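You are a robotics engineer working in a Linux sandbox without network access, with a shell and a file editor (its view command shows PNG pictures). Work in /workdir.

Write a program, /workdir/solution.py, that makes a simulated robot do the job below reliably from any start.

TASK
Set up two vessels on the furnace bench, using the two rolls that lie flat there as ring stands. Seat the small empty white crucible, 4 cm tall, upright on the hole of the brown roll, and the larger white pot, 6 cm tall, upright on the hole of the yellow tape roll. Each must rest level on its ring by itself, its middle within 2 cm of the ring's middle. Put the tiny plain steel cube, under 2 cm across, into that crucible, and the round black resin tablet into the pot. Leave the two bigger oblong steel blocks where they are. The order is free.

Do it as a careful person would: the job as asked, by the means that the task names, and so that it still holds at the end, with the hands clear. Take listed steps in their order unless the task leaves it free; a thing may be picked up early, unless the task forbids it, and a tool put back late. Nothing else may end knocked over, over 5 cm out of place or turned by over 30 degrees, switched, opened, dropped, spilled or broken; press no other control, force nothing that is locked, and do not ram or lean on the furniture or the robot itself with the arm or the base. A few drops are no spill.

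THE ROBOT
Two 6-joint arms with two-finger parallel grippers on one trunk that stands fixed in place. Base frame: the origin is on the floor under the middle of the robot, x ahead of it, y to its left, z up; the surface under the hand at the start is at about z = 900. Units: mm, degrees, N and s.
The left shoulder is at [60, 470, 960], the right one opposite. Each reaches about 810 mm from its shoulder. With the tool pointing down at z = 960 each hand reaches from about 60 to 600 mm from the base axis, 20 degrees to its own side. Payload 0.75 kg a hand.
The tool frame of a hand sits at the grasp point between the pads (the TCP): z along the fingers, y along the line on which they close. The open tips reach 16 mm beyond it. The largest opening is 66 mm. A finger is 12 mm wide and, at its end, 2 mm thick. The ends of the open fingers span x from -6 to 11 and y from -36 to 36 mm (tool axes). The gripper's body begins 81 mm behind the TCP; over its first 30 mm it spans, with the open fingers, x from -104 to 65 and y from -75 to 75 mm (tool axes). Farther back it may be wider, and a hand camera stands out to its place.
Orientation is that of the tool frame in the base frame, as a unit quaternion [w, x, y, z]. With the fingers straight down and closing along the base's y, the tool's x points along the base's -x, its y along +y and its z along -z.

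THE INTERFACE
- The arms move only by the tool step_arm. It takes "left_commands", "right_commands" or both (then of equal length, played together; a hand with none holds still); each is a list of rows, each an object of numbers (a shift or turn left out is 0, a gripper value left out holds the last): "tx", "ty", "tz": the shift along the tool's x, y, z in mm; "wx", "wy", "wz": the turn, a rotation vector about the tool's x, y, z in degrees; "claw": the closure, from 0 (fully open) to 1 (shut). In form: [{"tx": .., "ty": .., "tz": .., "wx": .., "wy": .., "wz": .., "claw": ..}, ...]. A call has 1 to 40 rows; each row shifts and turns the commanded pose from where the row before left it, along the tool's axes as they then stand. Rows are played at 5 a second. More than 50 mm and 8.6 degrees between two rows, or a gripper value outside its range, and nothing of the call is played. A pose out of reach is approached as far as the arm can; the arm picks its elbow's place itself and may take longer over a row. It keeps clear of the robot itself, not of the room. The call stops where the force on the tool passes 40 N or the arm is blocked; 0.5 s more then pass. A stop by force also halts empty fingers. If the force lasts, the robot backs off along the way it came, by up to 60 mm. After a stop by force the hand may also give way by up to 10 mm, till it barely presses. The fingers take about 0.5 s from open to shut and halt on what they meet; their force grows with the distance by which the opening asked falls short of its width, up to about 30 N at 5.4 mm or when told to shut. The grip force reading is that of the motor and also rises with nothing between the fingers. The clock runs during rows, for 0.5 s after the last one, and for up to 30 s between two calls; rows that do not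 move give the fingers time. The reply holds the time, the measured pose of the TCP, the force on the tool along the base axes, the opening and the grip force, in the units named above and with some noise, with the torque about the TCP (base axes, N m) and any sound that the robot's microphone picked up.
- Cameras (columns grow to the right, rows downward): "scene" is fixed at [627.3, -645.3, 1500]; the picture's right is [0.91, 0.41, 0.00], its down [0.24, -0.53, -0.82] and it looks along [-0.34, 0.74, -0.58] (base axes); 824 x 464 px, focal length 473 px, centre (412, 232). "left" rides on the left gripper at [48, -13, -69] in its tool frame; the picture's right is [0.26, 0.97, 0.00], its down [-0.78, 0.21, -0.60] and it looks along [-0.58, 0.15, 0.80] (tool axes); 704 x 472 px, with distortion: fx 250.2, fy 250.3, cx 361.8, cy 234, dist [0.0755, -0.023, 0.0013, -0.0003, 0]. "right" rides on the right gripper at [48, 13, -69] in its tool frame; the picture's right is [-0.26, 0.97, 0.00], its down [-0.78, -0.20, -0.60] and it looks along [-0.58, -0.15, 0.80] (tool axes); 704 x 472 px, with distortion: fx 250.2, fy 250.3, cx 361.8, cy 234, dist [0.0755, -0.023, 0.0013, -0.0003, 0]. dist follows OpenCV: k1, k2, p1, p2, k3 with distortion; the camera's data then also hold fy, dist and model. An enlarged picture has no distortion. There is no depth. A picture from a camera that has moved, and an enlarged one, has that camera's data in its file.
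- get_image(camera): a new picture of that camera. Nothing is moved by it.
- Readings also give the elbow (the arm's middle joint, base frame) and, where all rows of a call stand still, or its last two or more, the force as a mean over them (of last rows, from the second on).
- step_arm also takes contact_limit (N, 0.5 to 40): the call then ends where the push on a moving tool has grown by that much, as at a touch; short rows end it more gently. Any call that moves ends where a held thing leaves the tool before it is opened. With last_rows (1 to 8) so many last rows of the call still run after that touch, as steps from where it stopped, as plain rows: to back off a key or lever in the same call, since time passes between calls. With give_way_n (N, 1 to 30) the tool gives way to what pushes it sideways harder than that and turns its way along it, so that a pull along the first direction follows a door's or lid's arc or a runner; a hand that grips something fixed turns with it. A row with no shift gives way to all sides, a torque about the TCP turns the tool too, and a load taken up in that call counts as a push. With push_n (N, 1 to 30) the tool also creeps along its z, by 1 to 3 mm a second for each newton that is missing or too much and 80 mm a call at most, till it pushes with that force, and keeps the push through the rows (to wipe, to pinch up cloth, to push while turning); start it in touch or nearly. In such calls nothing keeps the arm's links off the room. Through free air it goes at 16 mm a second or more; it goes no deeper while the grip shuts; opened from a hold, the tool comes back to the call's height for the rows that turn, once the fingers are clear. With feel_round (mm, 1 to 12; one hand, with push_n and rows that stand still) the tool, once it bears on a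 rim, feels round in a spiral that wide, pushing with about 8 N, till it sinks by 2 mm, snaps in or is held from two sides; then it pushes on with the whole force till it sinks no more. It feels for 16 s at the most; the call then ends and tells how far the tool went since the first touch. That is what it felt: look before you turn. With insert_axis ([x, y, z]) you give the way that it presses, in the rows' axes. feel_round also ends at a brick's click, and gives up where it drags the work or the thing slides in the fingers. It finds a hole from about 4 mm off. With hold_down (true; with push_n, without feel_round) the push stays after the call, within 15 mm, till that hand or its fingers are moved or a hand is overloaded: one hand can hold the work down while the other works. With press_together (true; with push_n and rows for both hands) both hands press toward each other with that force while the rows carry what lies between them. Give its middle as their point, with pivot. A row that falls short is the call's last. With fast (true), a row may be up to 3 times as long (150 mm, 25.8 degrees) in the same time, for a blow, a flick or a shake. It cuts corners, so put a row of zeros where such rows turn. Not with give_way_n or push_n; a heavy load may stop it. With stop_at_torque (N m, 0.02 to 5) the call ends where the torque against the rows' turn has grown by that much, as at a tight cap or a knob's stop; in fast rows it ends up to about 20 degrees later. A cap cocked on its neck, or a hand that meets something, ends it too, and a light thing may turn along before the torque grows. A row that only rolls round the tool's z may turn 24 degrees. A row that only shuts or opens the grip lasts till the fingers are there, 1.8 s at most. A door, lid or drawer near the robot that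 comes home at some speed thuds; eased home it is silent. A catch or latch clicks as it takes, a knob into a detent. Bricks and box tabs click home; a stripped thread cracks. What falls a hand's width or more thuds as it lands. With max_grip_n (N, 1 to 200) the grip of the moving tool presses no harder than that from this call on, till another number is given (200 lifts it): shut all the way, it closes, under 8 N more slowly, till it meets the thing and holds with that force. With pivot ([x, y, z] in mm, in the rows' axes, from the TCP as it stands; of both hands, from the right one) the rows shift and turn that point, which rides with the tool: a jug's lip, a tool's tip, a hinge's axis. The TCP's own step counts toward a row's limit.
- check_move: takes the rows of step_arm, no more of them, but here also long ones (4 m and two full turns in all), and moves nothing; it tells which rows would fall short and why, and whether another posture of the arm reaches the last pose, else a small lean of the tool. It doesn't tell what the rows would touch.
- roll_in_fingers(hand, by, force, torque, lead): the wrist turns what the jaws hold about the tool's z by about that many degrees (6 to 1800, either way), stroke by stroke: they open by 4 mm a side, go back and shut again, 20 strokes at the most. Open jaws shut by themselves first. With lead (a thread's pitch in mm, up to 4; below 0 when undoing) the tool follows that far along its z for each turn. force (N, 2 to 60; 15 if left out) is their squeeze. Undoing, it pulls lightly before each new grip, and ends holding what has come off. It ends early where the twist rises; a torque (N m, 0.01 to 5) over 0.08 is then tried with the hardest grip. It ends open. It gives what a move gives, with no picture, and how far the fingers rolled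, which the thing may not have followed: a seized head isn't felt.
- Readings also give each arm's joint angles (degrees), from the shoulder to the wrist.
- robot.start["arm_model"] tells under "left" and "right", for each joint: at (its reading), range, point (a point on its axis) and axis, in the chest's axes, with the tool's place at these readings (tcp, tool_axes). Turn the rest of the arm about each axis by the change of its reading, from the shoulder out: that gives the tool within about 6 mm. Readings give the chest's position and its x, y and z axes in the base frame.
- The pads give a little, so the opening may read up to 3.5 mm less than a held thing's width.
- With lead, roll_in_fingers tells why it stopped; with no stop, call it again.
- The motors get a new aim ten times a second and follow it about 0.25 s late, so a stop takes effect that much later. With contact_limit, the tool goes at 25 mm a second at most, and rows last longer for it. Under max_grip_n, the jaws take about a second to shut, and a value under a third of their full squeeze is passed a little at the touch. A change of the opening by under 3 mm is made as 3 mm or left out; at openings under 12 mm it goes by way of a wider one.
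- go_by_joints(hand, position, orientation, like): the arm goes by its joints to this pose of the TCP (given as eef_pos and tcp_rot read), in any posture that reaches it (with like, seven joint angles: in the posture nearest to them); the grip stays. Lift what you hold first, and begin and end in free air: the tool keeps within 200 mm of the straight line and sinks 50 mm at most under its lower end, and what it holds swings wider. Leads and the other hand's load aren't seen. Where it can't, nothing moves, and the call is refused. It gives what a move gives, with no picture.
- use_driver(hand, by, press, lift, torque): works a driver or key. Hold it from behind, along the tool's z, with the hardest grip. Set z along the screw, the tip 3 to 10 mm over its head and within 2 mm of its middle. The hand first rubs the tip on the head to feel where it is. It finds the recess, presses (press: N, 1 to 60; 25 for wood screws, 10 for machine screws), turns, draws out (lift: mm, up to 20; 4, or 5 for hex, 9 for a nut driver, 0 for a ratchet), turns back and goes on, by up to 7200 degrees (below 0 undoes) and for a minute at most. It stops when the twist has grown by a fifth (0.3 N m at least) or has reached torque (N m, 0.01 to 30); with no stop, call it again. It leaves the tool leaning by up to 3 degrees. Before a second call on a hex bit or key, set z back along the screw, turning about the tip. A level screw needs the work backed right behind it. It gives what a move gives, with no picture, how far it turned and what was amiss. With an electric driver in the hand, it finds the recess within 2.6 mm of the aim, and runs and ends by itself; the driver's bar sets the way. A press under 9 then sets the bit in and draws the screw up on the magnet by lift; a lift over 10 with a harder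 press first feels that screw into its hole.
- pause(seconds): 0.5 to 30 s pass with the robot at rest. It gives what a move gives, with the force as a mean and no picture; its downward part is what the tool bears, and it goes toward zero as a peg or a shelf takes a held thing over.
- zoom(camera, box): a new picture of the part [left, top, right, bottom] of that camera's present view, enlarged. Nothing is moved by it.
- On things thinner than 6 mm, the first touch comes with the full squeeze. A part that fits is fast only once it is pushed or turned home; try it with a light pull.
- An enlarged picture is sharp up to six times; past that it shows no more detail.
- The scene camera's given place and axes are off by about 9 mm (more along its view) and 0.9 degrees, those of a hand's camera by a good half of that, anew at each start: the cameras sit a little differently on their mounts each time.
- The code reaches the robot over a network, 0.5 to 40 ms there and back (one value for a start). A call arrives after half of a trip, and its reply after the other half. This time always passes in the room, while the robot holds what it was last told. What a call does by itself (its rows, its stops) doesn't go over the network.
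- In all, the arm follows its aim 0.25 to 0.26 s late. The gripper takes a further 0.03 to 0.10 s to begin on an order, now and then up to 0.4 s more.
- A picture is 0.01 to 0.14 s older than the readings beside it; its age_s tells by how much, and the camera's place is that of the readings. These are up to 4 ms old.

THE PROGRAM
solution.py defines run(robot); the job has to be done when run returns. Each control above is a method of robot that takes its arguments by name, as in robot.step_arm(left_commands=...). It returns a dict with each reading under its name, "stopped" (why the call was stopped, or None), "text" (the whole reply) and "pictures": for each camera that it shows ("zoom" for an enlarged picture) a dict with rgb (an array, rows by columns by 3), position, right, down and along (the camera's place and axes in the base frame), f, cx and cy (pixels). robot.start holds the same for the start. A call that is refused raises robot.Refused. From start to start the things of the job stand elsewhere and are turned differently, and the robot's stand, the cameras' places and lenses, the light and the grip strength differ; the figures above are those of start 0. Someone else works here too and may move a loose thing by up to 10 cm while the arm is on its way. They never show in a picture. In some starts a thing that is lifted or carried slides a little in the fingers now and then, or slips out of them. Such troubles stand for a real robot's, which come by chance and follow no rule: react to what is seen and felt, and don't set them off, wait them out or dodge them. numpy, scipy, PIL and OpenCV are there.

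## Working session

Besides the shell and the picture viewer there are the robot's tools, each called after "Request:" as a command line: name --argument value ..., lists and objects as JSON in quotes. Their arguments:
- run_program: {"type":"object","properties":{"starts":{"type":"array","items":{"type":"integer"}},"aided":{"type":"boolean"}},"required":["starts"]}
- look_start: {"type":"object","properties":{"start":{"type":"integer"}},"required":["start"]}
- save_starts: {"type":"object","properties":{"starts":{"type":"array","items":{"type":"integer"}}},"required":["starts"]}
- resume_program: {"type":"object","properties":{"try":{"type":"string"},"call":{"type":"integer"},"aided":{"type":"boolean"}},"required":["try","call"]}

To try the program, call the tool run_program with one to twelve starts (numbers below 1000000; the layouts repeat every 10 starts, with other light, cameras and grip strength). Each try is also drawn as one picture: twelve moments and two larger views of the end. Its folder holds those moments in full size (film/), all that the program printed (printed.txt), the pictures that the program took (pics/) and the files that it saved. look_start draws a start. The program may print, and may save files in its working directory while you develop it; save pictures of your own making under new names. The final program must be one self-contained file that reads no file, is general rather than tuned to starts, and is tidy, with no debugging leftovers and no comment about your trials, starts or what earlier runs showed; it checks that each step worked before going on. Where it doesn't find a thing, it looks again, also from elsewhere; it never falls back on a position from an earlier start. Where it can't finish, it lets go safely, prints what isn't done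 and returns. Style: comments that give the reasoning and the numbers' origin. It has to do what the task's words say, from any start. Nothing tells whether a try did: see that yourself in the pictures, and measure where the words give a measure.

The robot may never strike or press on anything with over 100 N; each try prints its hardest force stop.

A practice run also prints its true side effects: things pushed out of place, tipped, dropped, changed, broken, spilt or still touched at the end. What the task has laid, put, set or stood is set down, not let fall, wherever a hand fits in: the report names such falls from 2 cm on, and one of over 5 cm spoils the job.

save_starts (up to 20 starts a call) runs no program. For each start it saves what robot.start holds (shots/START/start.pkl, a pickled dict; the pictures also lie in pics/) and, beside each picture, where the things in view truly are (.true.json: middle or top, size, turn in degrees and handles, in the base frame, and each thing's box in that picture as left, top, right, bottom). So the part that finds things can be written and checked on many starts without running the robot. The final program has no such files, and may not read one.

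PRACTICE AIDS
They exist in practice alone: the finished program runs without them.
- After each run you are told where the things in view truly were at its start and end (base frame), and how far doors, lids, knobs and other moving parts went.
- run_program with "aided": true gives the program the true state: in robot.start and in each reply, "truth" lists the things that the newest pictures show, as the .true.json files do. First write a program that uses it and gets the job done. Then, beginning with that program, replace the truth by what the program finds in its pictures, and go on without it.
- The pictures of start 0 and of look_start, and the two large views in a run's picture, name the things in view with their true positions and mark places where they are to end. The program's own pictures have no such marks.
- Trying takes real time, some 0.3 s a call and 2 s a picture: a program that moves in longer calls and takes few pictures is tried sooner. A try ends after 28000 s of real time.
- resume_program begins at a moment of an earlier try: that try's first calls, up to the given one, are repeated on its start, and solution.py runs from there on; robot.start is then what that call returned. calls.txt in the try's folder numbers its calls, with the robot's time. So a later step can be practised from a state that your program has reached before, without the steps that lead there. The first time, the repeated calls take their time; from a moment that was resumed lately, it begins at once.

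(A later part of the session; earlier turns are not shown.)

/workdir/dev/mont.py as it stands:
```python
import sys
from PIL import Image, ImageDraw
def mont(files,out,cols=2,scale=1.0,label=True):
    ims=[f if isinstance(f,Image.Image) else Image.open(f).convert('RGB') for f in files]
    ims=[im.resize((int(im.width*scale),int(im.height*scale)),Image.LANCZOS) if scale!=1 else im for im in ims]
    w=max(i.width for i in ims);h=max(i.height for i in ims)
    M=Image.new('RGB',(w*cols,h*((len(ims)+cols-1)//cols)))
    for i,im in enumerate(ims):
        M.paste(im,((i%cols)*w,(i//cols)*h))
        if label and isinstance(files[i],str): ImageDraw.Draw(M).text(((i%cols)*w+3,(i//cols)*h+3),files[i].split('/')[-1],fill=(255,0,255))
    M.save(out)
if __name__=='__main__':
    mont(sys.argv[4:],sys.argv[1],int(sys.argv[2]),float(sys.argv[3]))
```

```bash
cd /workdir; awk '$1>=138' runs/017_start32/trace.txt | cut -c1-230 | head -90
```

```text
138 LOOK left 250 yellow 0.92/324; pot 0.85/86; tablet 0.87/144; second 0.46/37; stud 0.75/32 | new [] | dtool [0.2 -0.1 0.2 0.1 0. 0.]
138  true tablet [463.0, 187.0, 990.0] tilt 20 z [971.0, 1008.0] est [464.9 180.9 986.8] lean 22.3
138  held [-0.7 0.2 -0.6 1.2 2.4 -1.2]
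139 MOVE left 7 to [457.5 182.3 974.6] az 180 t 10 miss [-0.3 0.8 0.9 -0.5 -0. 0.1] q [79. 10. 72. 139.] F 9 
140 MOVE left 1 to [457.5 182.3 974.6] az 180 t 10 miss [-0.5 -0.1 -0.3 0.1 0.1 -0.2] q [78. 10. 72. 139.] F 23 
141 LOOK left 250 yellow 0.98/246; pot 0.66/143; tablet 0.69/70 | new [] | dtool [0.4 0.2 -0.4 -0. 0.1 0.2]
141  true pot [459.0, 187.0, 930.0] tilt 0 z [900.0, 960.0] est [461.8 182.2 930.2] lean 0.1
141  true tablet [462.0, 186.0, 958.0] tilt 20 z [939.0, 976.0] est [464.1 180.7 955.2] lean 22.4
141  held [-0.5 0.2 -1. 1.2 2.6 -1.]
142 MOVE left 3 to [457.4 182.2 968.6] az 180 t 10 miss [0.6 1. 1.7 0.1 -0. -0.1] q [79. 10. 71. 139.] F 11 
143 CLAW left 38.3 -> 37.8 0.1
144 CLAW left 18.0 -> 17.8 0.0
145 MOVE left 9 to [450.3 183.5 1014.7] az -180 t 10 miss [-0.8 -0.6 -0.9 -0. 0.2 -0.2] q [74. 10. 79. 139.] F 10 
146 LOOK left 250 yellow 0.90/370; pot 0.08/116; second 0.46/76; stud 0.86/43 | new ['pot'] | dtool [0.8 0.6 -0.1 -0.1 0.3 -0.1]
146  INSIDE tablet 1 votes 1
146 ## left hand: the pot to the yellow roll
147 CLAW left 66.0 -> 66.0 0.0
148 MOVE left 34 to [435.7 183.6 975.] az 0 t 40 miss [-1.7 -2. 2.4 -0.6 -0.5 0.1] q [106. 48. 46. -77.] F 8 
149 LOOK left 250 yellow 1.00/140; pot 0.98/294 | new [] | dtool [2.1 -0.9 -0.3 0.1 0.2 -0.1]
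149  true pot [467.0, 188.0, 930.0] tilt 0 z [900.0, 960.0] est [469.9 183.6 930.4] lean 0.0
150 MOVE left 5 to [448.4 183.6 959.8] az -0 t 40 miss [-0.2 -1.3 0.4 -0.2 -0.2 -0.] q [106. 49. 43. -78.] F 15 
151 LOOK left 250 yellow 1.00/63; pot 0.91/336 | new [] | dtool [0.1 0.2 -0.3 -0. 0.1 -0.]
151  true pot [467.0, 188.0, 930.0] tilt 0 z [900.0, 960.0] est [469.8 183.7 930.5] lean 0.0
152 MOVE left 6 to [464.4 183.7 940.7] az 0 t 40 miss [1.1 -0.7 0.9 -0.1 -0.2 -0.3] q [105. 50. 40. -79.] F 16 
153 MOVE left 1 to [464.4 183.7 940.7] az 0 t 40 miss [-0.5 -0.6 -0.5 0.1 0.2 -0.1] q [105. 50. 41. -78.] F 5 
154 LOOK left 250 yellow 1.00/50; pot 0.73/411 | new [] | dtool [0.4 -0.1 -0.8 -0.2 -0.1 -0.1]
154  true pot [467.0, 188.0, 930.0] tilt 0 z [900.0, 960.0] est [469.8 183.6 930.5] lean 0.0
155 MOVE left 1 to [464.4 183.6 940.7] az 0 t 40 miss [-0.1 -0.6 -0.3 0.1 0.2 -0.] q [104. 50. 41. -78.] F 15 
156 LOOK left 250 yellow 1.00/50; pot 0.72/413 | new [] | dtool [0.2 0. -0.1 -0. -0.1 -0.]
156  true pot [467.0, 188.0, 930.0] tilt 0 z [900.0, 960.0] est [469.8 183.6 930.6] lean 0.0
157 CLAW left 0.0 -> 57.8 16.1
158 MOVE left 6 to [461.4 183. 966.] az -0 t 40 miss [-0.7 0.5 -0.4 -0.1 0. -0.1] q [103. 47. 44. -75.] F 11 
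159 LOOK left 250 yellow 1.00/91; pot 0.66/414 | new [] | dtool [0.2 0. 0.4 0.1 0. 0.]
159  true pot [464.0, 188.0, 955.0] tilt 0 z [925.0, 985.0] est [466. 183.4 956.4] lean 1.5
159  held [0.6 -0.7 -1. 0.4 1.5 -0.3]
161 ## DROP pot [481. 52. 968.]
161 MOVE left 12 to [476.2 55.5 1006.7] az -30 t 42 miss [-0.4 -0.3 0.5 0.1 -0.3 -0.] q [81. 26. 40. -33.] F 5 
161 ## injected
161 ## the pot has slipped out of the fingers
162 LOOK scene 1933 yellow 0.98/274; brown 0.94/159; crucib 0.96/119; second 0.89/54; stud 1.00/11 | new [] | dtool 
163 MOVE left 26 to [437.7 67.7 1033.6] az 180 t 30 miss [-1.3 0.9 -2.6 0.6 0.2 0.3] q [63. 30. 74. 119.] F 29 
164 LOOK left 250 yellow 0.98/196; brown 0.89/231; crucib 0.62/72; block 0.49/35; second 0.62/47 | new ['pot'] | dtool [1.8 1.8 -1.4 -0.4 -0. 0.]
164  INSIDE tablet 0 votes 0
164 ## left hand: the pot to the yellow roll
165 CLAW left 66.0 -> 66.0 0.2
167 MOVE left 57 to [433.9 178.9 969.8] az 133 t 43 miss [-0.5 -2.3 3. -0.1 -0.1 -0.3] q [113. -41. 32. -137.] F 9 
168 LOOK left 250 yellow 0.80/148; pot 0.49/287; block 0.80/44; second 0.64/50 | new [] | dtool [0.5 -1.3 -0.8 -0.1 0.5 -0.1]
168  true pot [455.0, 144.0, 929.0] tilt 89 z [886.0, 971.0] est [456.6 139.1 929.6] lean 86.3
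168  INSIDE tablet 0 votes 0
169 MOVE left 5 to [440.2 166.8 955.] az 133 t 43 miss [-0.4 -0.5 0.9 -0.2 -0. -0.2] q [112. -43. 29. -134.] F 16 
170 LOOK left 250 yellow 0.91/148; pot 0.49/333; block 0.71/42; second 0.74/39 | new [] | dtool [-0.1 -0.4 -0.2 0. 0.1 -0.]
170  true pot [455.0, 144.0, 929.0] tilt 89 z [886.0, 971.0] est [456.7 139.1 929.6] lean 86.3
170  INSIDE tablet 0 votes 0
171 MOVE left 6 to [447.9 151.4 936.7] az 133 t 43 miss [-0.2 -0.4 0.2 -0.1 0.2 -0.] q [110. -46. 27. -132.] F 15 
172 LOOK left 250 yellow 0.92/155; pot 0.52/399; block 0.61/41; second 0.88/8 | new [] | dtool [-0.4 -0.3 -0.1 0. -0. -0.]
172  true pot [455.0, 144.0, 929.0] tilt 89 z [886.0, 971.0] est [456.7 139.1 929.5] lean 86.3
172  INSIDE tablet 0 votes 0
173 CLAW left 0.0 -> 60.0 12.8
174 MOVE left 6 to [446. 153.6 962.4] az 132 t 44 miss [0.3 0.7 0.2 -0.1 0.1 -0.4] q [109. -41. 30. -137.] F 9 
175 LOOK left 250 yellow 0.90/103; pot 0.65/379; block 0.67/58; second 0.70/43 | new [] | dtool [0.9 0.7 -0.6 -0.1 0.1 -0.]
175  true pot [453.0, 146.0, 955.0] tilt 89 z [912.0, 997.0] est [455.1 142.2 954.7] lean 88.7
175  INSIDE tablet 0 votes 0
175  held [-0.1 -0.2 -0.2 -1.2 1.9 -1.1]
176 MOVE left 39 to [474.5 55.9 1013.] az -30 t 47 miss [-2.3 -2.2 2.6 -0.8 -1.2 0.] q [87. 35. 32. -43.] F 21 
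177 LOOK left 250 yellow 0.90/79; brown 0.95/195; pot 0.72/412; crucib 0.78/18 | new [] | dtool [1.1 -0.2 -0.4 0. 0. -0.2]
177  true pot [478.0, 54.0, 999.0] tilt 1 z [967.0, 1030.0] est [479.2 50.2 999.9] lean 1.1
177  INSIDE tablet 0 votes 0
177  held [-0.1 -0.1 -0.7 -1.2 2.2 -1.1]
178 MOVE left 3 to [476.6 54.7 1002.6] az -30 t 47 miss [0.9 -0.1 2.2 -0.3 -0.3 0.2] q [87. 35. 31. -43.] F 13 
179 MOVE left 1 to [476.6 54.7 1002.6] az -30 t 47 miss [-0.7 0.1 -0.6 -0.1 0.4 -0.] q [87. 34. 31. -41.] F 4 
180 LOOK left 250 yellow 0.96/95; brown 0.94/168; pot 0.91/278; block 0.60/10 | new [] | dtool [0. 0.2 0. 0. -0. 0.]
180  true pot [480.0, 56.0, 985.0] tilt 0 z [955.0, 1015.0] est [481.5 51.5 986.1] lean 0.8
180  INSIDE tablet 0 votes 0
180  held [0. -0.2 -0.5 -1.1 2.5 -1.]
181 MOVE left 1 to [476.3 54.7 1000.8] az -30 t 48 miss [0.9 1. 0.7 0.1 0.2 0.4] q [87. 35. 31. -43.] F 7 
182 LOOK left 250 yellow 0.95/94; brown 0.96/179; pot 0.88/278 | new [] | dtool [-0.1 -0.2 -0.2 0. 0. -0.]
182  true pot [482.0, 57.0, 985.0] tilt 0 z [954.0, 1015.0] est [483.1 52.3 985.7] lean 0.4
182  INSIDE tablet 0 votes 0
182  held [0. -0.2 -0.5 -1. 2.6 -1.]
183 MOVE left 7 to [474.2 56.9 985.8] az -30 t 48 miss [3.6 -3.4 7.7 -0.6 -1.2 -0.5] q [89. 39. 28. -46.] F 20 
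185 CLAW left 66.0 -> 66.0 0.1
186 MOVE left 10 to [448.9 70.3 1023.7] az -30 t 49 miss [0.6 0.4 1. -0.2 -0. 0.2] q [94. 39. 30. -47.] F 20 
187 LOOK left 250 yellow 0.98/96; brown 0.91/169; pot 0.72/236; crucib 0.75/8; block 0.85/33 | new [] | dtool [-0.5 -0. 0.1 0. -0. 0.2]
187  true pot [483.0, 55.0, 980.0] tilt 0 z [950.0, 1010.0] est [483.1 50.5 981.] lean 1.0
187  INSIDE tablet 0 votes 0
188 LOOK scene 1933 yellow 0.98/183; brown 0.87/158; pot 0.85/183; crucib 0.97/119; second 0.91/54 | new [] | dtool 
188  INSIDE tablet 0 votes 0
189 MOVE left 16 to [220. 470.1 1120.] az -0 t 0 miss [-2.1 5.7 1.1 -0.8 -1.2 0.1] q [111. 3. 105. 1.] F 10 
190 MOVE right 19 to [468.6 -8.4 1032.7] az -105 t 45 miss [ 8.8 -5.2 -11.6 -0.8 0.3 -0.7] q [65. 30. 50. 135.] F 21 
191 LOOK right 250 yellow 0.97/146; brown 0.69/95; pot 0.98/262; second 0.72/88 | new [] | dtool [-0.1 2.6 1.1 -0.1 -0.2 0.4]
```

```bash
cd /workdir; awk '$1>=46 && $1<=135' runs/017_start34/trace.txt | grep -v "held\|CLAW" | cut -c1-210 | head -110
```

```text
46 LOOK right 250 brown 0.87/52; crucib 0.93/201; tablet 1.00/15 | new [] | dtool [-0.1 -0.5 -0.4 -0. 0. -0.]
46  true crucible [367.0, -331.0, 920.0] tilt 0 z [900.0, 940.0] est [364.4 -330.3 920.6] lean 0.0
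48 MOVE right 6 to [360.7 -332.1 969.4] az 30 t 20 miss [-0.5 -0.1 0.2 -0.2 0.2 0.1] q [125. 5. 50. -10.] F 11 
49 LOOK right 250 crucib 0.82/195; tablet 0.63/65; second 0.83/65 | new [] | dtool [-0.5 0.1 0.2 -0. 0.1 -0.1]
49  true crucible [364.0, -331.0, 945.0] tilt 1 z [925.0, 966.0] est [361.4 -331.1 946.4] lean 0.2
51 ## DROP crucible [485. -139. 958.]
51 MOVE right 14 to [482.1 -143.1 1001.3] az 30 t 20 miss [1.2 3.1 0. -0.1 -0.2 0.] q [72. -2. 66. 9.] F 19 
51 ## injected
51 ## the crucible has slipped out of the fingers
52 LOOK scene 1253 yellow 0.99/209; brown 0.69/253; tablet 0.88/76; block 1.00/10; second 0.88/113 | new [] | dtool 
53 MOVE right 26 to [453.6 -122.3 1032.1] az 180 t 15 miss [0.8 1.1 -7.6 -0.9 0.3 -0.2] q [ 58. -10. 84. -135.] F 6 
54 LOOK right 250 yellow 0.96/304; brown 0.61/306; pot 0.92/167; second 0.67/60 | new [] | dtool [-0.2 2.8 -3.2 -0.2 0.3 0.2]
56 MOVE right 44 to [435.7 -116.4 992.1] az -75 t 15 miss [1.2 -1.4 -1.1 -0.1 -0.2 -0.5] q [64. 15. 82. 111.] F 21 
57 LOOK right 250 yellow 0.98/129; brown 0.81/174; tablet 0.98/88; block 0.73/111 | new [] | dtool [-0.9 1.6 -0.4 -0.2 0.4 -0.1]
59 MOVE right 44 to [508.5 -161. 1032.1] az 180 t 15 miss [0.7 -2.2 4.2 0.4 -0.9 0.] q [ 53. -8. 84. -144.] F 24 
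60 LOOK right 250 yellow 0.99/212; brown 0.76/146; pot 0.99/83; stud 0.92/25 | new [] | dtool [0.4 1.8 -0.3 0. 0.1 0.3]
61 MOVE right 4 to [396.2 -124. 1023.6] az 165 t 30 miss [-1.4 -0.3 -1.7 -0.3 0. -0.1] q [ 80. -28. 75. -103.] F 21 
62 LOOK right 250 yellow 0.98/282; brown 0.69/341; pot 0.91/119; second 0.92/86; stud 0.95/22 | new ['crucible'] | dtool [-0.2 0.1 -0.7 -0.1 0.2 0.1]
62  INSIDE cube 0 votes 0
62 ## no way is seen to bring the crucible to the brown roll; looking closer
63 MOVE right 19 to [461.8 -170.5 1047.4] az 60 t 15 miss [0.8 -1.4 -0.2 0.1 -0.1 -0.1] q [68. 8. 79. -28.] F 25 
64 LOOK right 250 yellow 0.99/68; brown 0.85/225; pot 0.85/55; crucib 0.20/64?; tablet 0.93/58; block 0.86/88; stud 0.76/37 | new [] | dtool [0.2 0.9 -0. 0. 0.3 0.1]
65 MOVE right 28 to [466.4 -212.9 1075.1] az -105 t 30 miss [-0.4 -1.9 1.8 0.1 -0.4 0.3] q [79. 26. 73. 122.] F 21 
66 LOOK right 250 yellow 0.97/78; brown 0.71/248; tablet 0.98/59; block 0.90/77 | new [] | dtool [0.6 1.1 1. -0. 0.3 0.]
67 LOOK scene 1268 yellow 0.99/260; brown 0.66/254; pot 0.74/35; tablet 0.97/31; second 0.90/101 | new [] | dtool 
68 MOVE right 26 to [382.9 -205.7 1011.] az 45 t 0 miss [-0.7 -1.3 0.9 0.2 -0.3 -0.3] q [85. 1. 83. -7.] F 15 
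69 LOOK right 250 pot 0.86/42; tablet 0.96/85; block 0.91/58; second 0.88/112 | new [] | dtool [-0.9 -0.4 0.5 -0.3 0.1 -0.1]
70 MOVE right 21 to [475.6 -107.9 1023.6] az 165 t 30 miss [0.1 2.9 2.1 0.5 -0.6 0.1] q [ 59. -26. 79. -113.] F 15 
71 LOOK right 250 yellow 0.99/135; brown 0.54/231; second 0.76/45 | new [] | dtool [0.2 0.7 -0.4 -0. 0.2 0.3]
72 MOVE right 39 to [412.2 -107. 1008.1] az -60 t 15 miss [-0.2 -0. -5.5 -0.3 0.2 -0.] q [62. 16. 88. 99.] F 27 
73 LOOK right 250 yellow 0.86/235; brown 0.72/86; tablet 0.97/79; block 0.67/99 | new [] | dtool [-0.4 1.6 0.1 -0.3 0.1 0.]
75 MOVE right 44 to [513. -144.3 1032.1] az -165 t 15 miss [-0. -1.4 -2.2 0.4 0.4 -0.3] q [ 49. -4. 84. -159.] F 18 
76 LOOK right 250 yellow 0.99/273; brown 0.80/146; pot 0.97/160 | new [] | dtool [0.2 0.8 -0.2 0. -0.1 0.1]
78 MOVE right 41 to [419.9 -195.1 995.] az -45 t 0 miss [-1. -2.2 2.5 0.2 -0.1 -0.] q [77. 1. 84. 81.] F 6 
79 LOOK right 250 brown 0.69/493; tablet 0.93/27; second 0.89/91 | new ['crucible'] | dtool [0. 1. -0. -0.3 -0.1 -0.1]
79  INSIDE cube 0 votes 0
79 ## no way is seen to bring the crucible to the brown roll; looking closer
80 MOVE right 21 to [472.7 -137.1 1045.5] az 75 t 15 miss [0.1 -0.7 1.7 0.6 -0.2 0.3] q [55. 11. 85. -41.] F 25 
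81 LOOK right 250 yellow 0.98/66; brown 0.88/287; pot 0.36/11; crucib 0.25/89?; tablet 0.95/42; block 0.88/107 | new [] | dtool [-0.1 0.3 -0.3 -0.1 0.2 -0.]
82 MOVE right 34 to [465.8 -174. 1090.1] az -120 t 15 miss [0.1 -0. 2.1 -0.1 -0.2 -0.2] q [57. 8. 89. 153.] F 9 
83 LOOK right 250 yellow 0.98/88; brown 0.63/227; tablet 0.98/54; block 0.93/76 | new [] | dtool [0.5 1.2 0.5 -0. 0.2 0.]
84 LOOK scene 1302 yellow 0.99/274; brown 0.70/279; pot 0.78/18; tablet 0.83/87; block 0.80/100; second 0.90/117 | new [] | dtool 
86 MOVE right 54 to [517. -48.6 970.1] az -165 t 45 miss [-0.7 -0.3 -1.7 -0.3 -0.3 -0.1] q [ 72. -36. 43. -125.] F 5 
87 LOOK right 250 yellow 0.98/116; brown 0.80/90; pot 0.97/69 | new [] | dtool [0.1 -0.7 0.2 0.2 -0.2 0.]
88 MOVE right 19 to [432.1 -182.4 995.] az 90 t 0 miss [0.2 0.9 -1.8 -0.2 0.3 0.3] q [71. 1. 86. -54.] F 22 
89 LOOK right 250 brown 0.70/167; tablet 0.74/78; second 0.76/136 | new [] | dtool [0.3 1.2 0.4 -0.4 -0.2 0.5]
90 MOVE right 18 to [449.1 -50.1 1033.6] az -165 t 30 miss [-0.2 -0.8 3.4 1. -0.1 -0.6] q [ 62. -18. 67. -138.] F 9 
91 LOOK right 250 yellow 0.96/223; brown 0.46/309; pot 0.89/175; second 0.50/14; stud 0.65/26 | new ['crucible'] | dtool [0.2 0.3 -1.8 0. 0.2 0.1]
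91  INSIDE cube 1 votes 1
91 ## left hand: the tablet to the pot
92 MOVE right 34 to [220. -469.9 1120.] az -0 t 0 miss [-5. -1.2 4.2 0.6 -1.1 0.1] q [110. 2. 106. -3.] F 9 
94 MOVE left 21 to [349.2 -95.7 964.5] az -75 t 40 miss [ 0.4 1.9 -14.5 1.5 0.2 -0.4] q [69. -18. 38. 25.] F 22 
95 LOOK left 250 brown 0.82/97; tablet 0.58/102; block 0.91/216; second 0.65/65 | new [] | dtool [-2.2 1.5 -1.3 -0.5 0. 1.]
95  true tablet [364.0, -131.0, 911.0] tilt 0 z [900.0, 922.0] est [360.1 -129.8 910.8] lean 0.1
96 MOVE left 4 to [354.5 -109.1 949.2] az -75 t 40 miss [-0.1 -1.1 -2.3 0.5 0.2 0.1] q [63. -18. 41. 25.] F 26 
97 MOVE left 1 to [354.5 -109.1 949.2] az -75 t 40 miss [0.3 -0.9 -4.6 0.2 0.2 0.1] q [63. -18. 40. 25.] F 22 
98 MOVE left 1 to [354.5 -109.1 949.2] az -75 t 40 miss [1.9 0.5 -5.2 0.7 -0.3 -0.] q [63. -18. 40. 25.] F 22 
99 MOVE left 2 to [354.5 -109.1 949.2] az -75 t 40 miss [1. 1.5 -6.6 0.9 -0.1 -0.] q [63. -18. 40. 25.] F 24 
100 LOOK left 250 brown 0.70/92; tablet 0.62/118; block 0.71/280; second 0.68/60 | new [] | dtool [0.3 0.1 -0.1 -0. -0.1 0.1]
100  true tablet [364.0, -131.0, 911.0] tilt 0 z [900.0, 922.0] est [360.2 -129.7 910.8] lean 0.1
101 MOVE left 2 to [354.6 -109. 949.2] az -75 t 40 miss [-0.4 -0.1 -2.1 0.3 -0.1 0.1] q [63. -18. 40. 25.] F 9 
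102 MOVE left 1 to [354.6 -109. 949.2] az -75 t 40 miss [-0.7 -0.3 0.5 0. -0. 0.1] q [63. -18. 40. 25.] F 11 
103 LOOK left 250 brown 0.79/125; tablet 0.61/120; block 0.71/284; second 0.75/68 | new [] | dtool [0. -0.3 0. -0. -0. 0.]
103  true tablet [364.0, -131.0, 911.0] tilt 0 z [900.0, 922.0] est [360.2 -129.7 910.8] lean 0.1
104 MOVE left 6 to [358.8 -124.5 930.] az -75 t 40 miss [-0.3 0.3 4.2 -0.4 -0.3 0.] q [59. -18. 39. 25.] F 24 
105 MOVE left 1 to [358.8 -124.5 930.] az -75 t 40 miss [0.8 -0.5 2.2 -0.2 -0.3 -0.] q [59. -18. 40. 25.] F 25 
106 MOVE left 1 to [358.8 -124.5 930.] az -75 t 40 miss [-2.2 -0.4 -0.8 -0.3 0.6 -0.2] q [59. -19. 40. 25.] F 7 
107 MOVE left 1 to [358.8 -124.5 930.] az -75 t 40 miss [0.1 -0.8 0.9 -0.2 -0.1 -0.3] q [59. -18. 40. 25.] F 26 
108 LOOK left 250 brown 0.84/87; tablet 0.68/143; block 0.73/217; second 0.73/62 | new [] | dtool [0.1 0.5 -0.1 0. -0.1 0.1]
108  true tablet [364.0, -131.0, 911.0] tilt 0 z [900.0, 922.0] est [360.4 -129.7 910.8] lean 0.0
110 MOVE left 6 to [359.4 -121.1 956.] az -75 t 40 miss [0.9 1.1 -3.9 0.6 0. 0.2] q [57. -16. 43. 23.] F 9 
111 LOOK left 250 brown 0.87/195; tablet 0.89/125; block 0.87/213 | new [] | dtool [0.3 -0.3 -0.4 -0. 0. 0.1]
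111  true tablet [366.0, -126.0, 932.0] tilt 0 z [921.0, 943.0] est [363.3 -126.3 931.9] lean 1.3
113 ## DROP tablet [373. -18. 968.]
113 MOVE left 21 to [402.6 138.5 1008.8] az 30 t 40 miss [-34.9 -152.6 -10.3 0.3 0.1 -69.9] q [83. 19. 40. -33.] F 18 
113 ## injected
113 ## the tablet has slipped out of the fingers
114 LOOK scene 1418 yellow 0.98/299; brown 0.26/76; pot 0.91/186; crucib 0.49/115; block 0.84/109; stud 0.98/53; second 0.80/15 | new [] | dtool 
115 MOVE left 20 to [312.7 38.9 992.1] az -150 t 15 miss [-1.1 -3. 2.9 -0.9 -0. -0.4] q [61. 12. 89. 86.] F 14 
116 LOOK left 250 yellow 1.00/91; brown 0.79/70; block 0.67/110; second 0.65/31 | new [] | dtool [1.1 1.1 1. -0. 0.6 -0.]
117 MOVE left 8 to [415. 49.3 992.1] az 165 t 15 miss [-0.6 -0.6 0.3 -0.2 -0.3 -0.1] q [59. 7. 76. 142.] F 24 
118 LOOK left 250 yellow 0.84/257; brown 0.78/129; pot 0.66/191; block 0.79/116; second 0.50/12 | new [] | dtool [1.4 0.1 -1.1 0.1 0.4 -0.1]
119 MOVE left 34 to [220. 470.1 1120.] az 0 t 0 miss [-6.2 -2.5 4.7 -0.8 -2.3 -0.4] q [111. -3. 104. 2.] F 9 
120 MOVE right 26 to [295.3 -16.9 992.1] az 150 t 15 miss [-4.7 4.3 -6.8 -0.8 -0.6 0.] q [55. -14. 93. -82.] F 26 
121 LOOK right 250 yellow 1.00/45; pot 0.88/205; block 0.69/61; stud 0.80/60 | new [] | dtool [-1. -0.3 -2.3 -0.1 -0. -0.]
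122 MOVE right 5 to [409.1 -82.6 983.6] az 165 t 30 miss [-1.9 0.8 -3.2 -0.1 0.4 0.2] q [ 72. -28. 74. -101.] F 23 
123 LOOK right 250 yellow 0.86/374; brown 0.41/233; pot 0.96/122; crucib 0.57/115; second 0.54/131 | new ['tablet'] | dtool [0.5 0.3 -0.2 -0.1 0.2 0.]
123 ## no way is seen to bring the tablet to the pot; looking closer
124 MOVE right 28 to [220. -469.9 1120.] az -0 t 0 miss [-4. -1.7 5. 0.9 -1.6 0.2] q [110. 2. 106. -3.] F 8 
125 MOVE left 31 to [432.5 68.5 1011.5] az 180 t 30 miss [1.2 -0.5 -9. 1. 0.3 0.3] q [68. 24. 69. 119.] F 21 
126 LOOK left 250 yellow 0.95/333; brown 0.82/220; pot 0.80/122; crucib 0.80/10; tablet 0.82/80; second 0.82/17 | new [] | dtool [0.9 0.3 -0.1 0.3 -0. 0.]
127 MOVE left 12 to [393.6 120.7 1002.4] az -120 t 15 miss [-0.6 0.2 -1.4 0.1 0. -0.] q [61. 12. 94. 70.] F 25 
128 LOOK left 250 yellow 0.95/95; pot 1.00/122; tablet 0.56/87 | new [] | dtool [-0.1 -0.6 -1.1 0.1 -0.4 0.1]
128 ## no way is seen to bring the tablet to the pot; looking closer
129 MOVE left 22 to [220. 470.1 1120.] az 0 t 0 miss [-4.7 -2.2 5.1 -0.7 -1.8 -0.3] q [111. -3. 104. 2.] F 9 
130 MOVE right 19 to [459.7 11.1 997.6] az -105 t 45 miss [-7.8 6.6 -10.9 -1.1 0.4 0.6] q [69. 32. 45. 132.] F 16 
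131 LOOK right 250 yellow 0.96/134; pot 0.85/233; tablet 0.91/81 | new [] | dtool [-1. -0.4 -0. -0.1 -0.1 0.]
131  true tablet [475.0, 76.0, 918.0] tilt 90 z [893.0, 943.0] est [469.7 78.8 917.4] lean 90.0
132 MOVE right 19 to [220. -469.9 1120.] az 0 t 0 miss [-2.7 -0.2 2.4 0.8 -0.9 -0.3] q [111. 2. 106. -2.] F 12 
133 MOVE left 24 to [362.4 97.3 980.4] az -135 t 45 miss [1.6 0.6 -7.8 1.4 0. 0.] q [66. 40. 96. 68.] F 21 
134 LOOK left 250 yellow 0.96/195; pot 0.98/251; tablet 0.68/95 | new [] | dtool [0. -0.5 -0.7 -0.2 0.1 0.1]
135 MOVE left 24 to [220. 470.1 1120.] az -0 t 0 miss [-5.2 -0.8 4.7 -0.2 -1.8 -0.5] q [111. -3. 104. 2.] F 12 
```

```bash
cd /workdir; ls runs/017_start34/o0[5-9]* runs/017_start34/o1[1-3]* | xargs -n1 basename | tr '\n' ' '
```

```text
o052_scene.jpg o054_right.jpg o057_right.jpg o060_right.jpg o062_right.jpg o064_right.jpg o066_right.jpg o067_scene.jpg o069_right.jpg o071_right.jpg o073_right.jpg o076_right.jpg o079_right.jpg o081_right.jpg o083_right.jpg o084_scene.jpg o087_right.jpg o089_right.jpg o091_right.jpg o095_left.jpg o111_left.jpg o114_scene.jpg o116_left.jpg o118_left.jpg o121_right.jpg o123_right.jpg o126_left.jpg o128_left.jpg o131_right.jpg o134_left.jpg o136_scene.jpg o137_scene.jpg o138_scene.jpg 
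```

```bash
cd /workdir/runs/017_start34; python3 ../../dev/mont.py /tmp/m.png 3 0.75 o052_scene.jpg o054_right.jpg o062_right.jpg o064_right.jpg o091_right.jpg o126_left.jpg
```

```text
(no output)
```

View /tmp/m.png

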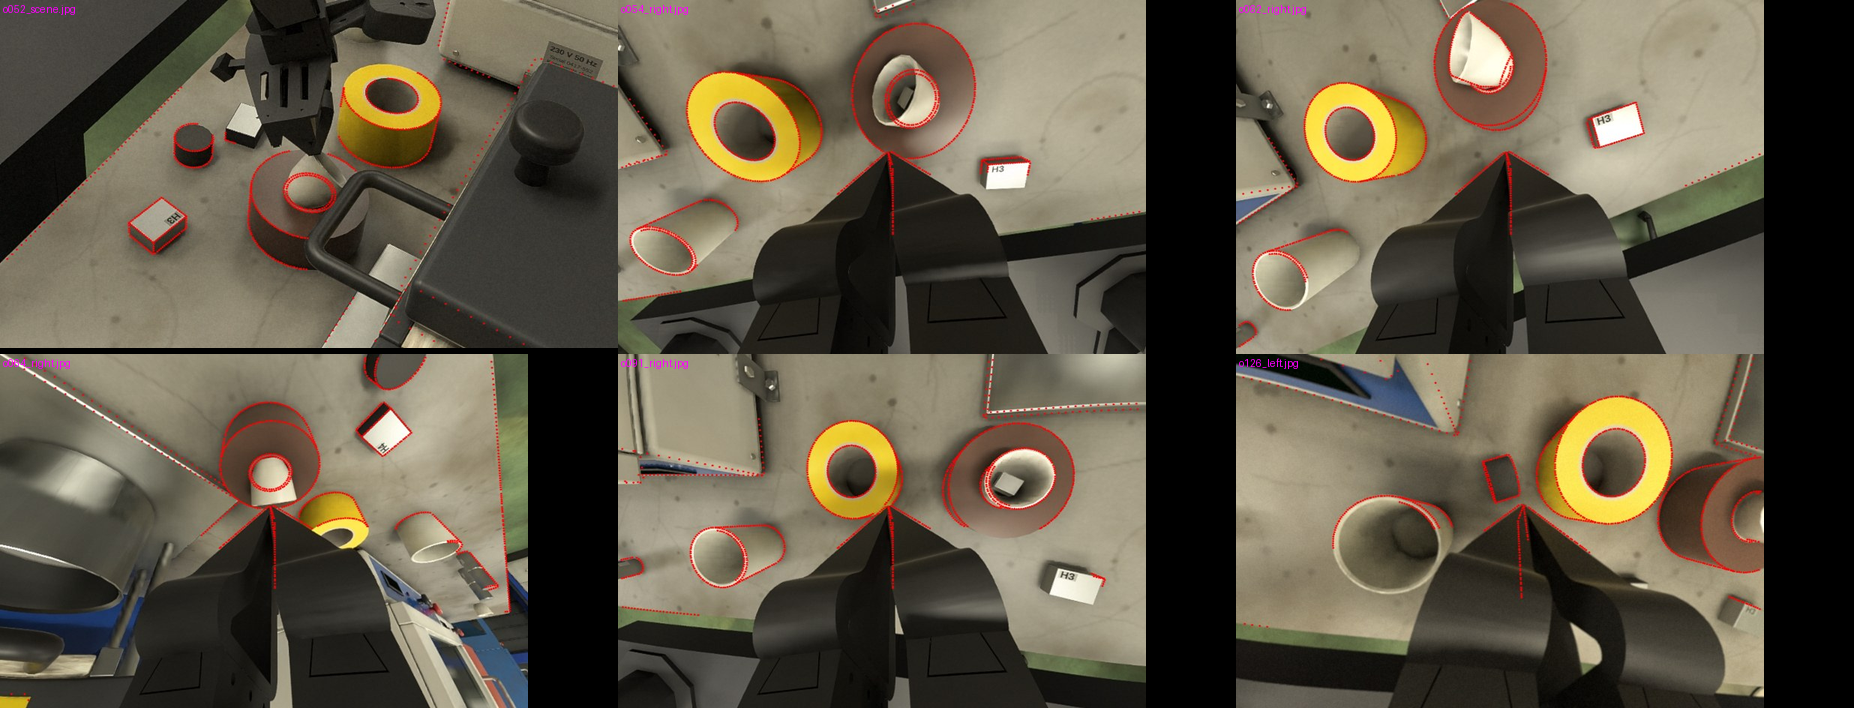

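```bash
cd /workdir; awk '$1>=135' runs/017_start34/trace.txt | grep -v "held\|CLAW" | cut -c1-210 | head -60; cat dev/util.py; cat dev/ed.py
```

```text
135 MOVE left 24 to [220. 470.1 1120.] az -0 t 0 miss [-5.2 -0.8 4.7 -0.2 -1.8 -0.5] q [111. -3. 104. 2.] F 12 
136 LOOK scene 2114 yellow 0.93/337; brown 0.17/311?; crucib 0.67/189; block 0.81/163; second 0.87/191 | new [] | dtool 
137 LOOK scene 2715 yellow 0.82/122; pot 0.97/357; tablet 0.96/91; stud 0.76/38 | new [] | dtool 
138 LOOK scene 1320 yellow 0.99/278; crucib 0.64/148; tablet 0.95/21; block 0.75/102; second 0.89/119 | new [] | dtool 
139 MOVE right 36 to [494.4 -106.1 992.1] az -165 t 15 miss [-4.5 9.8 -9.5 -0.7 0.4 0.] q [ 52. -6. 79. -152.] F 27 
140 LOOK right 250 yellow 0.86/382; pot 0.95/133; crucib 0.73/111; tablet 0.88/58 | new [] | dtool [0.4 0.1 -0.2 0.1 -0.1 0.]
140  true crucible [490.0, -146.0, 944.0] tilt 10 z [919.0, 969.0] est [487.1 -141.5 945.1] lean 4.8
140  INSIDE cube 1 votes 2
141 MOVE right 24 to [454.7 -120. 992.1] az 60 t 15 miss [-1.9 1.3 -6.7 -0.6 0.5 0.4] q [70. 7. 71. -23.] F 25 
142 LOOK right 250 yellow 1.00/25; pot 1.00/15; crucib 0.66/181; block 0.88/128; stud 0.83/30 | new [] | dtool [0.3 -0.6 -0.4 0.2 0.2 0.]
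142  true crucible [490.0, -146.0, 944.0] tilt 10 z [919.0, 969.0] est [487.1 -141.5 945.] lean 4.8
143 MOVE right 11 to [539.5 -98.2 983.6] az 15 t 30 miss [-1.8 -0.2 0.2 -0.2 -0.4 -0.1] q [61. -15. 59. 31.] F 24 
144 LOOK right 250 yellow 0.91/246; crucib 0.71/165 | new [] | dtool [0.5 0.6 -0.5 0. -0.1 0.2]
144  INSIDE cube 1 votes 3
145 MOVE right 4 to [456.1 -93.3 992.1] az -0 t 15 miss [0.4 0.6 -1.7 -0.4 0.3 -0.] q [57. -10. 81. 47.] F 9 
146 LOOK right 250 yellow 0.96/355; crucib 0.70/96; tablet 0.38/61?; block 0.93/14; second 0.43/134 | new [] | dtool [0.1 0.7 -1. -0.1 0.1 -0.1]
146  true crucible [490.0, -146.0, 944.0] tilt 10 z [919.0, 969.0] est [487. -141.5 944.8] lean 5.2
147 MOVE right 28 to [500.1 -149.6 992.1] az 165 t 15 miss [-0.3 -0.8 2.4 0.3 0. 0.] q [ 56. -11. 82. -125.] F 14 
148 LOOK right 250 yellow 0.98/143; crucib 0.63/43 | new [] | dtool [-0. 1.3 -0.5 -0. -0.2 -0.2]
148  true crucible [490.0, -146.0, 944.0] tilt 10 z [919.0, 969.0] est [487. -141.7 944.8] lean 5.3
149 MOVE right 23 to [388.4 -121.9 995.] az 30 t 0 miss [-0.3 -1.9 1.2 0.3 0. 0.1] q [69. 2. 87. 15.] F 24 
150 LOOK right 250 pot 0.85/98; block 0.87/112; second 0.83/153 | new [] | dtool [-0.9 -0.3 -0.8 0. -0.1 -0.1]
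151 MOVE right 26 to [422. -118.5 1054.9] az 180 t 15 miss [-0.3 0.5 0.1 -0.3 0.4 -0.] q [ 60. -10. 87. -133.] F 21 
152 LOOK right 250 yellow 0.97/289; pot 0.91/173; crucib 1.00/88; tablet 0.90/58; block 0.89/37; second 0.68/91; stud 0.84/19 | new [] | dtool [0.9 1.1 0.2 -0.2 0.3 0.2]
152  INSIDE cube 1 votes 4
153 MOVE right 7 to [582.9 -91.5 970.1] az 180 t 45 miss [0.1 -0.7 0.7 0.2 -0.3 -0.2] q [ 58. -37. 53. -120.] F 23 
154 LOOK right 250 | new [] | dtool [0. 0.1 0. 0. -0. 0.]
155 MOVE right 2 to [550.3 -81.9 970.1] az 180 t 45 miss [0.5 -0.4 -3.5 -0.4 0.2 -0.2] q [ 64. -40. 54. -115.] F 26 
156 LOOK right 250 | new [] | dtool [-0. 0. -0. -0. 0. 0.]
157 MOVE right 15 to [323.5 -173.8 992.1] az 105 t 15 miss [-1.9 -0.3 3.7 0.3 -0.6 -0.1] q [86. -10. 89. -50.] F 11 
158 LOOK right 250 crucib 0.44/178; second 0.94/111 | new [] | dtool [-0.4 0. 0.4 -0.1 -0. 0.2]
159 MOVE right 9 to [453.7 -83. 970.1] az 150 t 45 miss [1.3 -0.2 -2.2 -0. 0.5 -0.3] q [59. -44. 84. -85.] F 23 
160 LOOK right 250 yellow 0.90/173; crucib 0.78/207; second 0.60/131 | new [] | dtool [0.7 0. -0.7 0. 0. 0.1]
160  true crucible [490.0, -146.0, 944.0] tilt 10 z [919.0, 969.0] est [486.9 -141.9 944.9] lean 5.6
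160  INSIDE cube 1 votes 5
162 MOVE right 40 to [471.7 -384.8 992.1] az -75 t 15 miss [-2.2 -2. 0.1 0.1 -0. -0.3] q [86. 16. 83. 76.] F 17 
163 LOOK right 250 | new [] | dtool [0.2 -0. -0.1 -0. -0. -0.]
163 ## no way is seen to bring the tablet to the pot; looking closer
164 MOVE right 13 to [220. -469.9 1120.] az -0 t 0 miss [-4.9 -1.2 3.8 0.5 -1.5 -0.5] q [111. 2. 106. -2.] F 11 
165 MOVE left 29 to [434.4 58.1 1010.8] az -165 t 30 miss [ 1.1 -0.8 -12.2 1.6 0.5 0.2] q [54. 27. 82. 107.] F 22 
166 LOOK left 250 yellow 0.96/310; pot 0.94/195; crucib 0.26/89?; tablet 0.89/82 | new [] | dtool [0.4 0. -0.5 0.3 -0.2 0.1]
167 MOVE left 8 to [394.3 120.7 1002.4] az -120 t 15 miss [0.1 1.2 -3.7 0.4 0.6 0.1] q [60. 11. 95. 70.] F 7 
168 LOOK left 250 yellow 0.96/83; pot 1.00/120; tablet 0.55/88 | new [] | dtool [0.3 -1.3 -0.7 -0. -0.3 -0.]
168 ## no way is seen to bring the tablet to the pot; looking closer
169 MOVE left 22 to [220. 470.1 1120.] az -0 t 0 miss [-3.6 -0.5 5. -0.5 -1.7 0.] q [110. -3. 104. 2.] F 9 
170 MOVE right 19 to [460. 11.2 997.3] az -105 t 45 miss [-7.2 6.3 -13.7 -1.2 0.3 0.6] q [69. 32. 44. 132.] F 21 
171 LOOK right 250 yellow 0.95/137; pot 0.92/241; tablet 0.88/82 | new [] | dtool [-0.5 -0.6 0.4 -0.1 -0.2 -0.]
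171  true tablet [475.0, 76.0, 918.0] tilt 90 z [893.0, 943.0] est [470.1 78.8 917.2] lean 90.0
172 MOVE right 19 to [220. -469.9 1120.] az 0 t 0 miss [-3.1 1.6 4.1 0.7 -0.8 0.] q [110. 2. 106. -1.] F 11 
173 MOVE left 24 to [363. 97.2 980.6] az -135 t 45 miss [-0. 0.3 -10.1 1.2 0.2 -0.] q [67. 39. 96. 68.] F 20 
174 LOOK left 250 yellow 0.95/194; pot 0.98/261; tablet 0.64/97 | new [] | dtool [0. 0.1 -0.2 -0.1 0.1 0.1]
175 MOVE left 24 to [220. 470.1 1120.] az 0 t 0 miss [-3.2 -1.4 5.5 -0.1 -1.9 -0.3] q [110. -3. 104. 2.] F 13 
176 LOOK scene 2114 yellow 0.94/328; crucib 0.79/242; block 0.79/163; second 0.91/191 | new [] | dtool 
177 LOOK scene 2715 yellow 0.84/122; pot 0.96/357; tablet 0.96/89; stud 0.76/37 | new [] | dtool 
178 LOOK scene 1320 yellow 0.99/278; crucib 0.87/150; tablet 0.95/21; block 0.74/102; second 0.89/119 | new [] | dtool 
179 MOVE right 16 to [469.1 -440.9 983.6] az -90 t 30 miss [-0.5 1.4 -9.4 0.2 1.3 0.3] q [93. 31. 81. 72.] F 16 
180 LOOK right 250 | new [] | dtool [0.2 0.1 -0.1 -0. -0. -0.]
181 MOVE right 15 to [329.1 -41.2 992.1] az -30 t 15 miss [0.7 2.2 -1.5 -0.5 -0.6 -0.2] q [57. 16. 92. 82.] F 25 
182 LOOK right 250 yellow 0.98/61; pot 0.81/53; tablet 0.82/60 | new [] | dtool [0.5 -0. -1.1 -0.1 0.2 0.1]
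183 MOVE right 15 to [462. -433.5 995.] az 15 t 0 miss [-3.5 0.8 -0.3 0.8 0.1 -0.2] q [91. 2. 80. -11.] F 17 
import sys; sys.path.insert(0,'/workdir/dev')
import numpy as np, pickle, json, cv2, time
from PIL import Image
from mont import mont
np.set_printoptions(precision=2,suppress=True,linewidth=200)
NAMES={'crucible':['crucible'],'emery cloth roll':['brown roll'],'dosing pot':['pot'],'tape roll':['yellow roll'],'steel section':['cube'],'resin tablet':['tablet'],'steel test block':['block','second block'],'glued stud pair':['stud','second stud']}
ROOM={0:(0,0),1:(0,0),5:(0,0),2:(100,-50),6:(100,-50),8:(100,-50),3:(50,-50),4:(50,-50),9:(50,-50),7:(50,150)}
def truths(s):
    out={}
    for c in('scene','left','right'):
        d=json.load(open(f'/workdir/shots/{s}/pics/000_{c}.true.json'))
        if isinstance(d,dict): d=d.get('things',d)
        for t in d: out[(t['name'],tuple(np.round(t.get('centre',[0,0,0]))))]=t
    return list(out.values())
def true_of(name,p,tr):
    c=[t for t in tr if name in NAMES.get(t['name'],[])]
    return min(c,key=lambda t:np.hypot(*(np.array(t['centre'][:2])-p[:2]))) if c else None
def overlay(P,w,view,rgb,z=2,hull=False):
    im=cv2.resize(rgb,None,fx=z,fy=z,interpolation=cv2.INTER_CUBIC).copy()
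    bodies=[b for b in (w.furniture,*w.things.values()) if b.base is not None and not b.inside]+w.fingers(view)
    os_=w.outlines(view,bodies,w.state)
    dot=lambda a,c:cv2.circle(im,(int(round(((a[0]+.5)*z-.5)*16)),int(round(((a[1]+.5)*z-.5)*16))),int(8+3*z),c,-1,cv2.LINE_AA,4)
    for o,T in zip(os_,w.relatives(view,os_,w.state)):
        for a in o.project(view,T)[0]: dot(a,(255,0,255) if o.body.doubted else (255,0,0))
    if hull:
        C=np.linalg.inv(w.camera(view)); L=[]
        for arm in w.arms.values():
            f,r=w.arm_solids(arm); L+=f+(r if arm.name!=view.camera else [])
        if w.furniture.base is not None: L+=[(b,w.pose(w.furniture)) for b in w.fittings]
        for s,T in L:
            i,_=s.edges_from(np.linalg.inv(C@T)[:3,3]); X=P.apply(C@T,np.concatenate([s.points[i]+k*s.steps[i] for k in(-.4,-.2,0,.2,.4)]))
            for a in view.pixels(X[view.shows(X)]): dot(a,(0,255,255))
    return Image.fromarray(im)

def snapshot(w):
    an=lambda a:a.name if a else None
    return dict(state=w.state.copy(),cov=w.covariance.astype(np.float32),furn=w.furniture.base,
      arms={n:dict(joints=a.joints.copy(),opening=a.opening,command=a.command.copy(),friction=a.friction.copy(),droop=a.droop.copy(),load=an(a.load),gripped=a.gripped,mount=a.mount) for n,a in w.arms.items()},
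      things={n:dict(base=b.base,holder=an(b.holder),doubted=b.doubted,last_seen=b.last_seen,vessel=an(b.vessel),votes=b.votes,handled=b.handled,variant=[i for i,v in enumerate(b.variants) if v is b.solids][0],rests=len(b.rests)) for n,b in w.things.items()})
def restore(w,s):
    w.state=s['state'].copy(); w.covariance=s['cov'].astype(float); w.furniture.base=s['furn']
    for n,d in s['arms'].items():
        a=w.arms[n]; vars(a).update({k:(v.copy() if hasattr(v,'copy') else v) for k,v in d.items()}); a.load=w.things.get(d['load'])
    for n,d in s['things'].items():
        b=w.things[n]; b.base=d['base']; b.holder=w.arms.get(d['holder']); b.doubted=d['doubted']; b.last_seen=d['last_seen']; b.vessel=w.things.get(d['vessel']); b.votes=d.get('votes',int(d.get('inside',0))); b.handled=d.get('handled',False); b.solids=b.variants[d['variant']]
def load_run(name):
    d=f'/workdir/runs/{name}/'; return pickle.load(open(d+'log.pkl','rb')),pickle.load(open(d+'snaps.pkl','rb'))
def picture_of(log,k,camera=None):
    ps=log[k][2]['pictures']; p=dict(ps[camera] if camera in ps else list(ps.values())[0])
    if p['rgb'].ndim<3: p['rgb']=cv2.imdecode(p['rgb'],1)
    return p
def sub(f,a,b):
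    f='/workdir/src/'+{1:'1_geometry',2:'2_models',3:'3_sight',4:'4_motion',5:'5_job'}[f]+'.py'
    s=open(f).read(); assert s.count(a)==1,(f,s.count(a),a); open(f,'w').write(s.replace(a,b))
def span(f,a,z,b):
    f='/workdir/src/'+{1:'1_geometry',2:'2_models',3:'3_sight',4:'4_motion',5:'5_job'}[f]+'.py'
    s=open(f).read(); assert s.count(a)==1,(f,s.count(a),a); i=s.index(a); j=s.index(z,i) if z else len(s); open(f,'w').write(s[:i]+b+s[j:])
```

```bash
cd /workdir/runs/017_start34; python3 ../../dev/mont.py /tmp/m.png 2 0.9 o091_right.jpg o114_scene.jpg o123_right.jpg o136_scene.jpg
```

```text
(no output)
```

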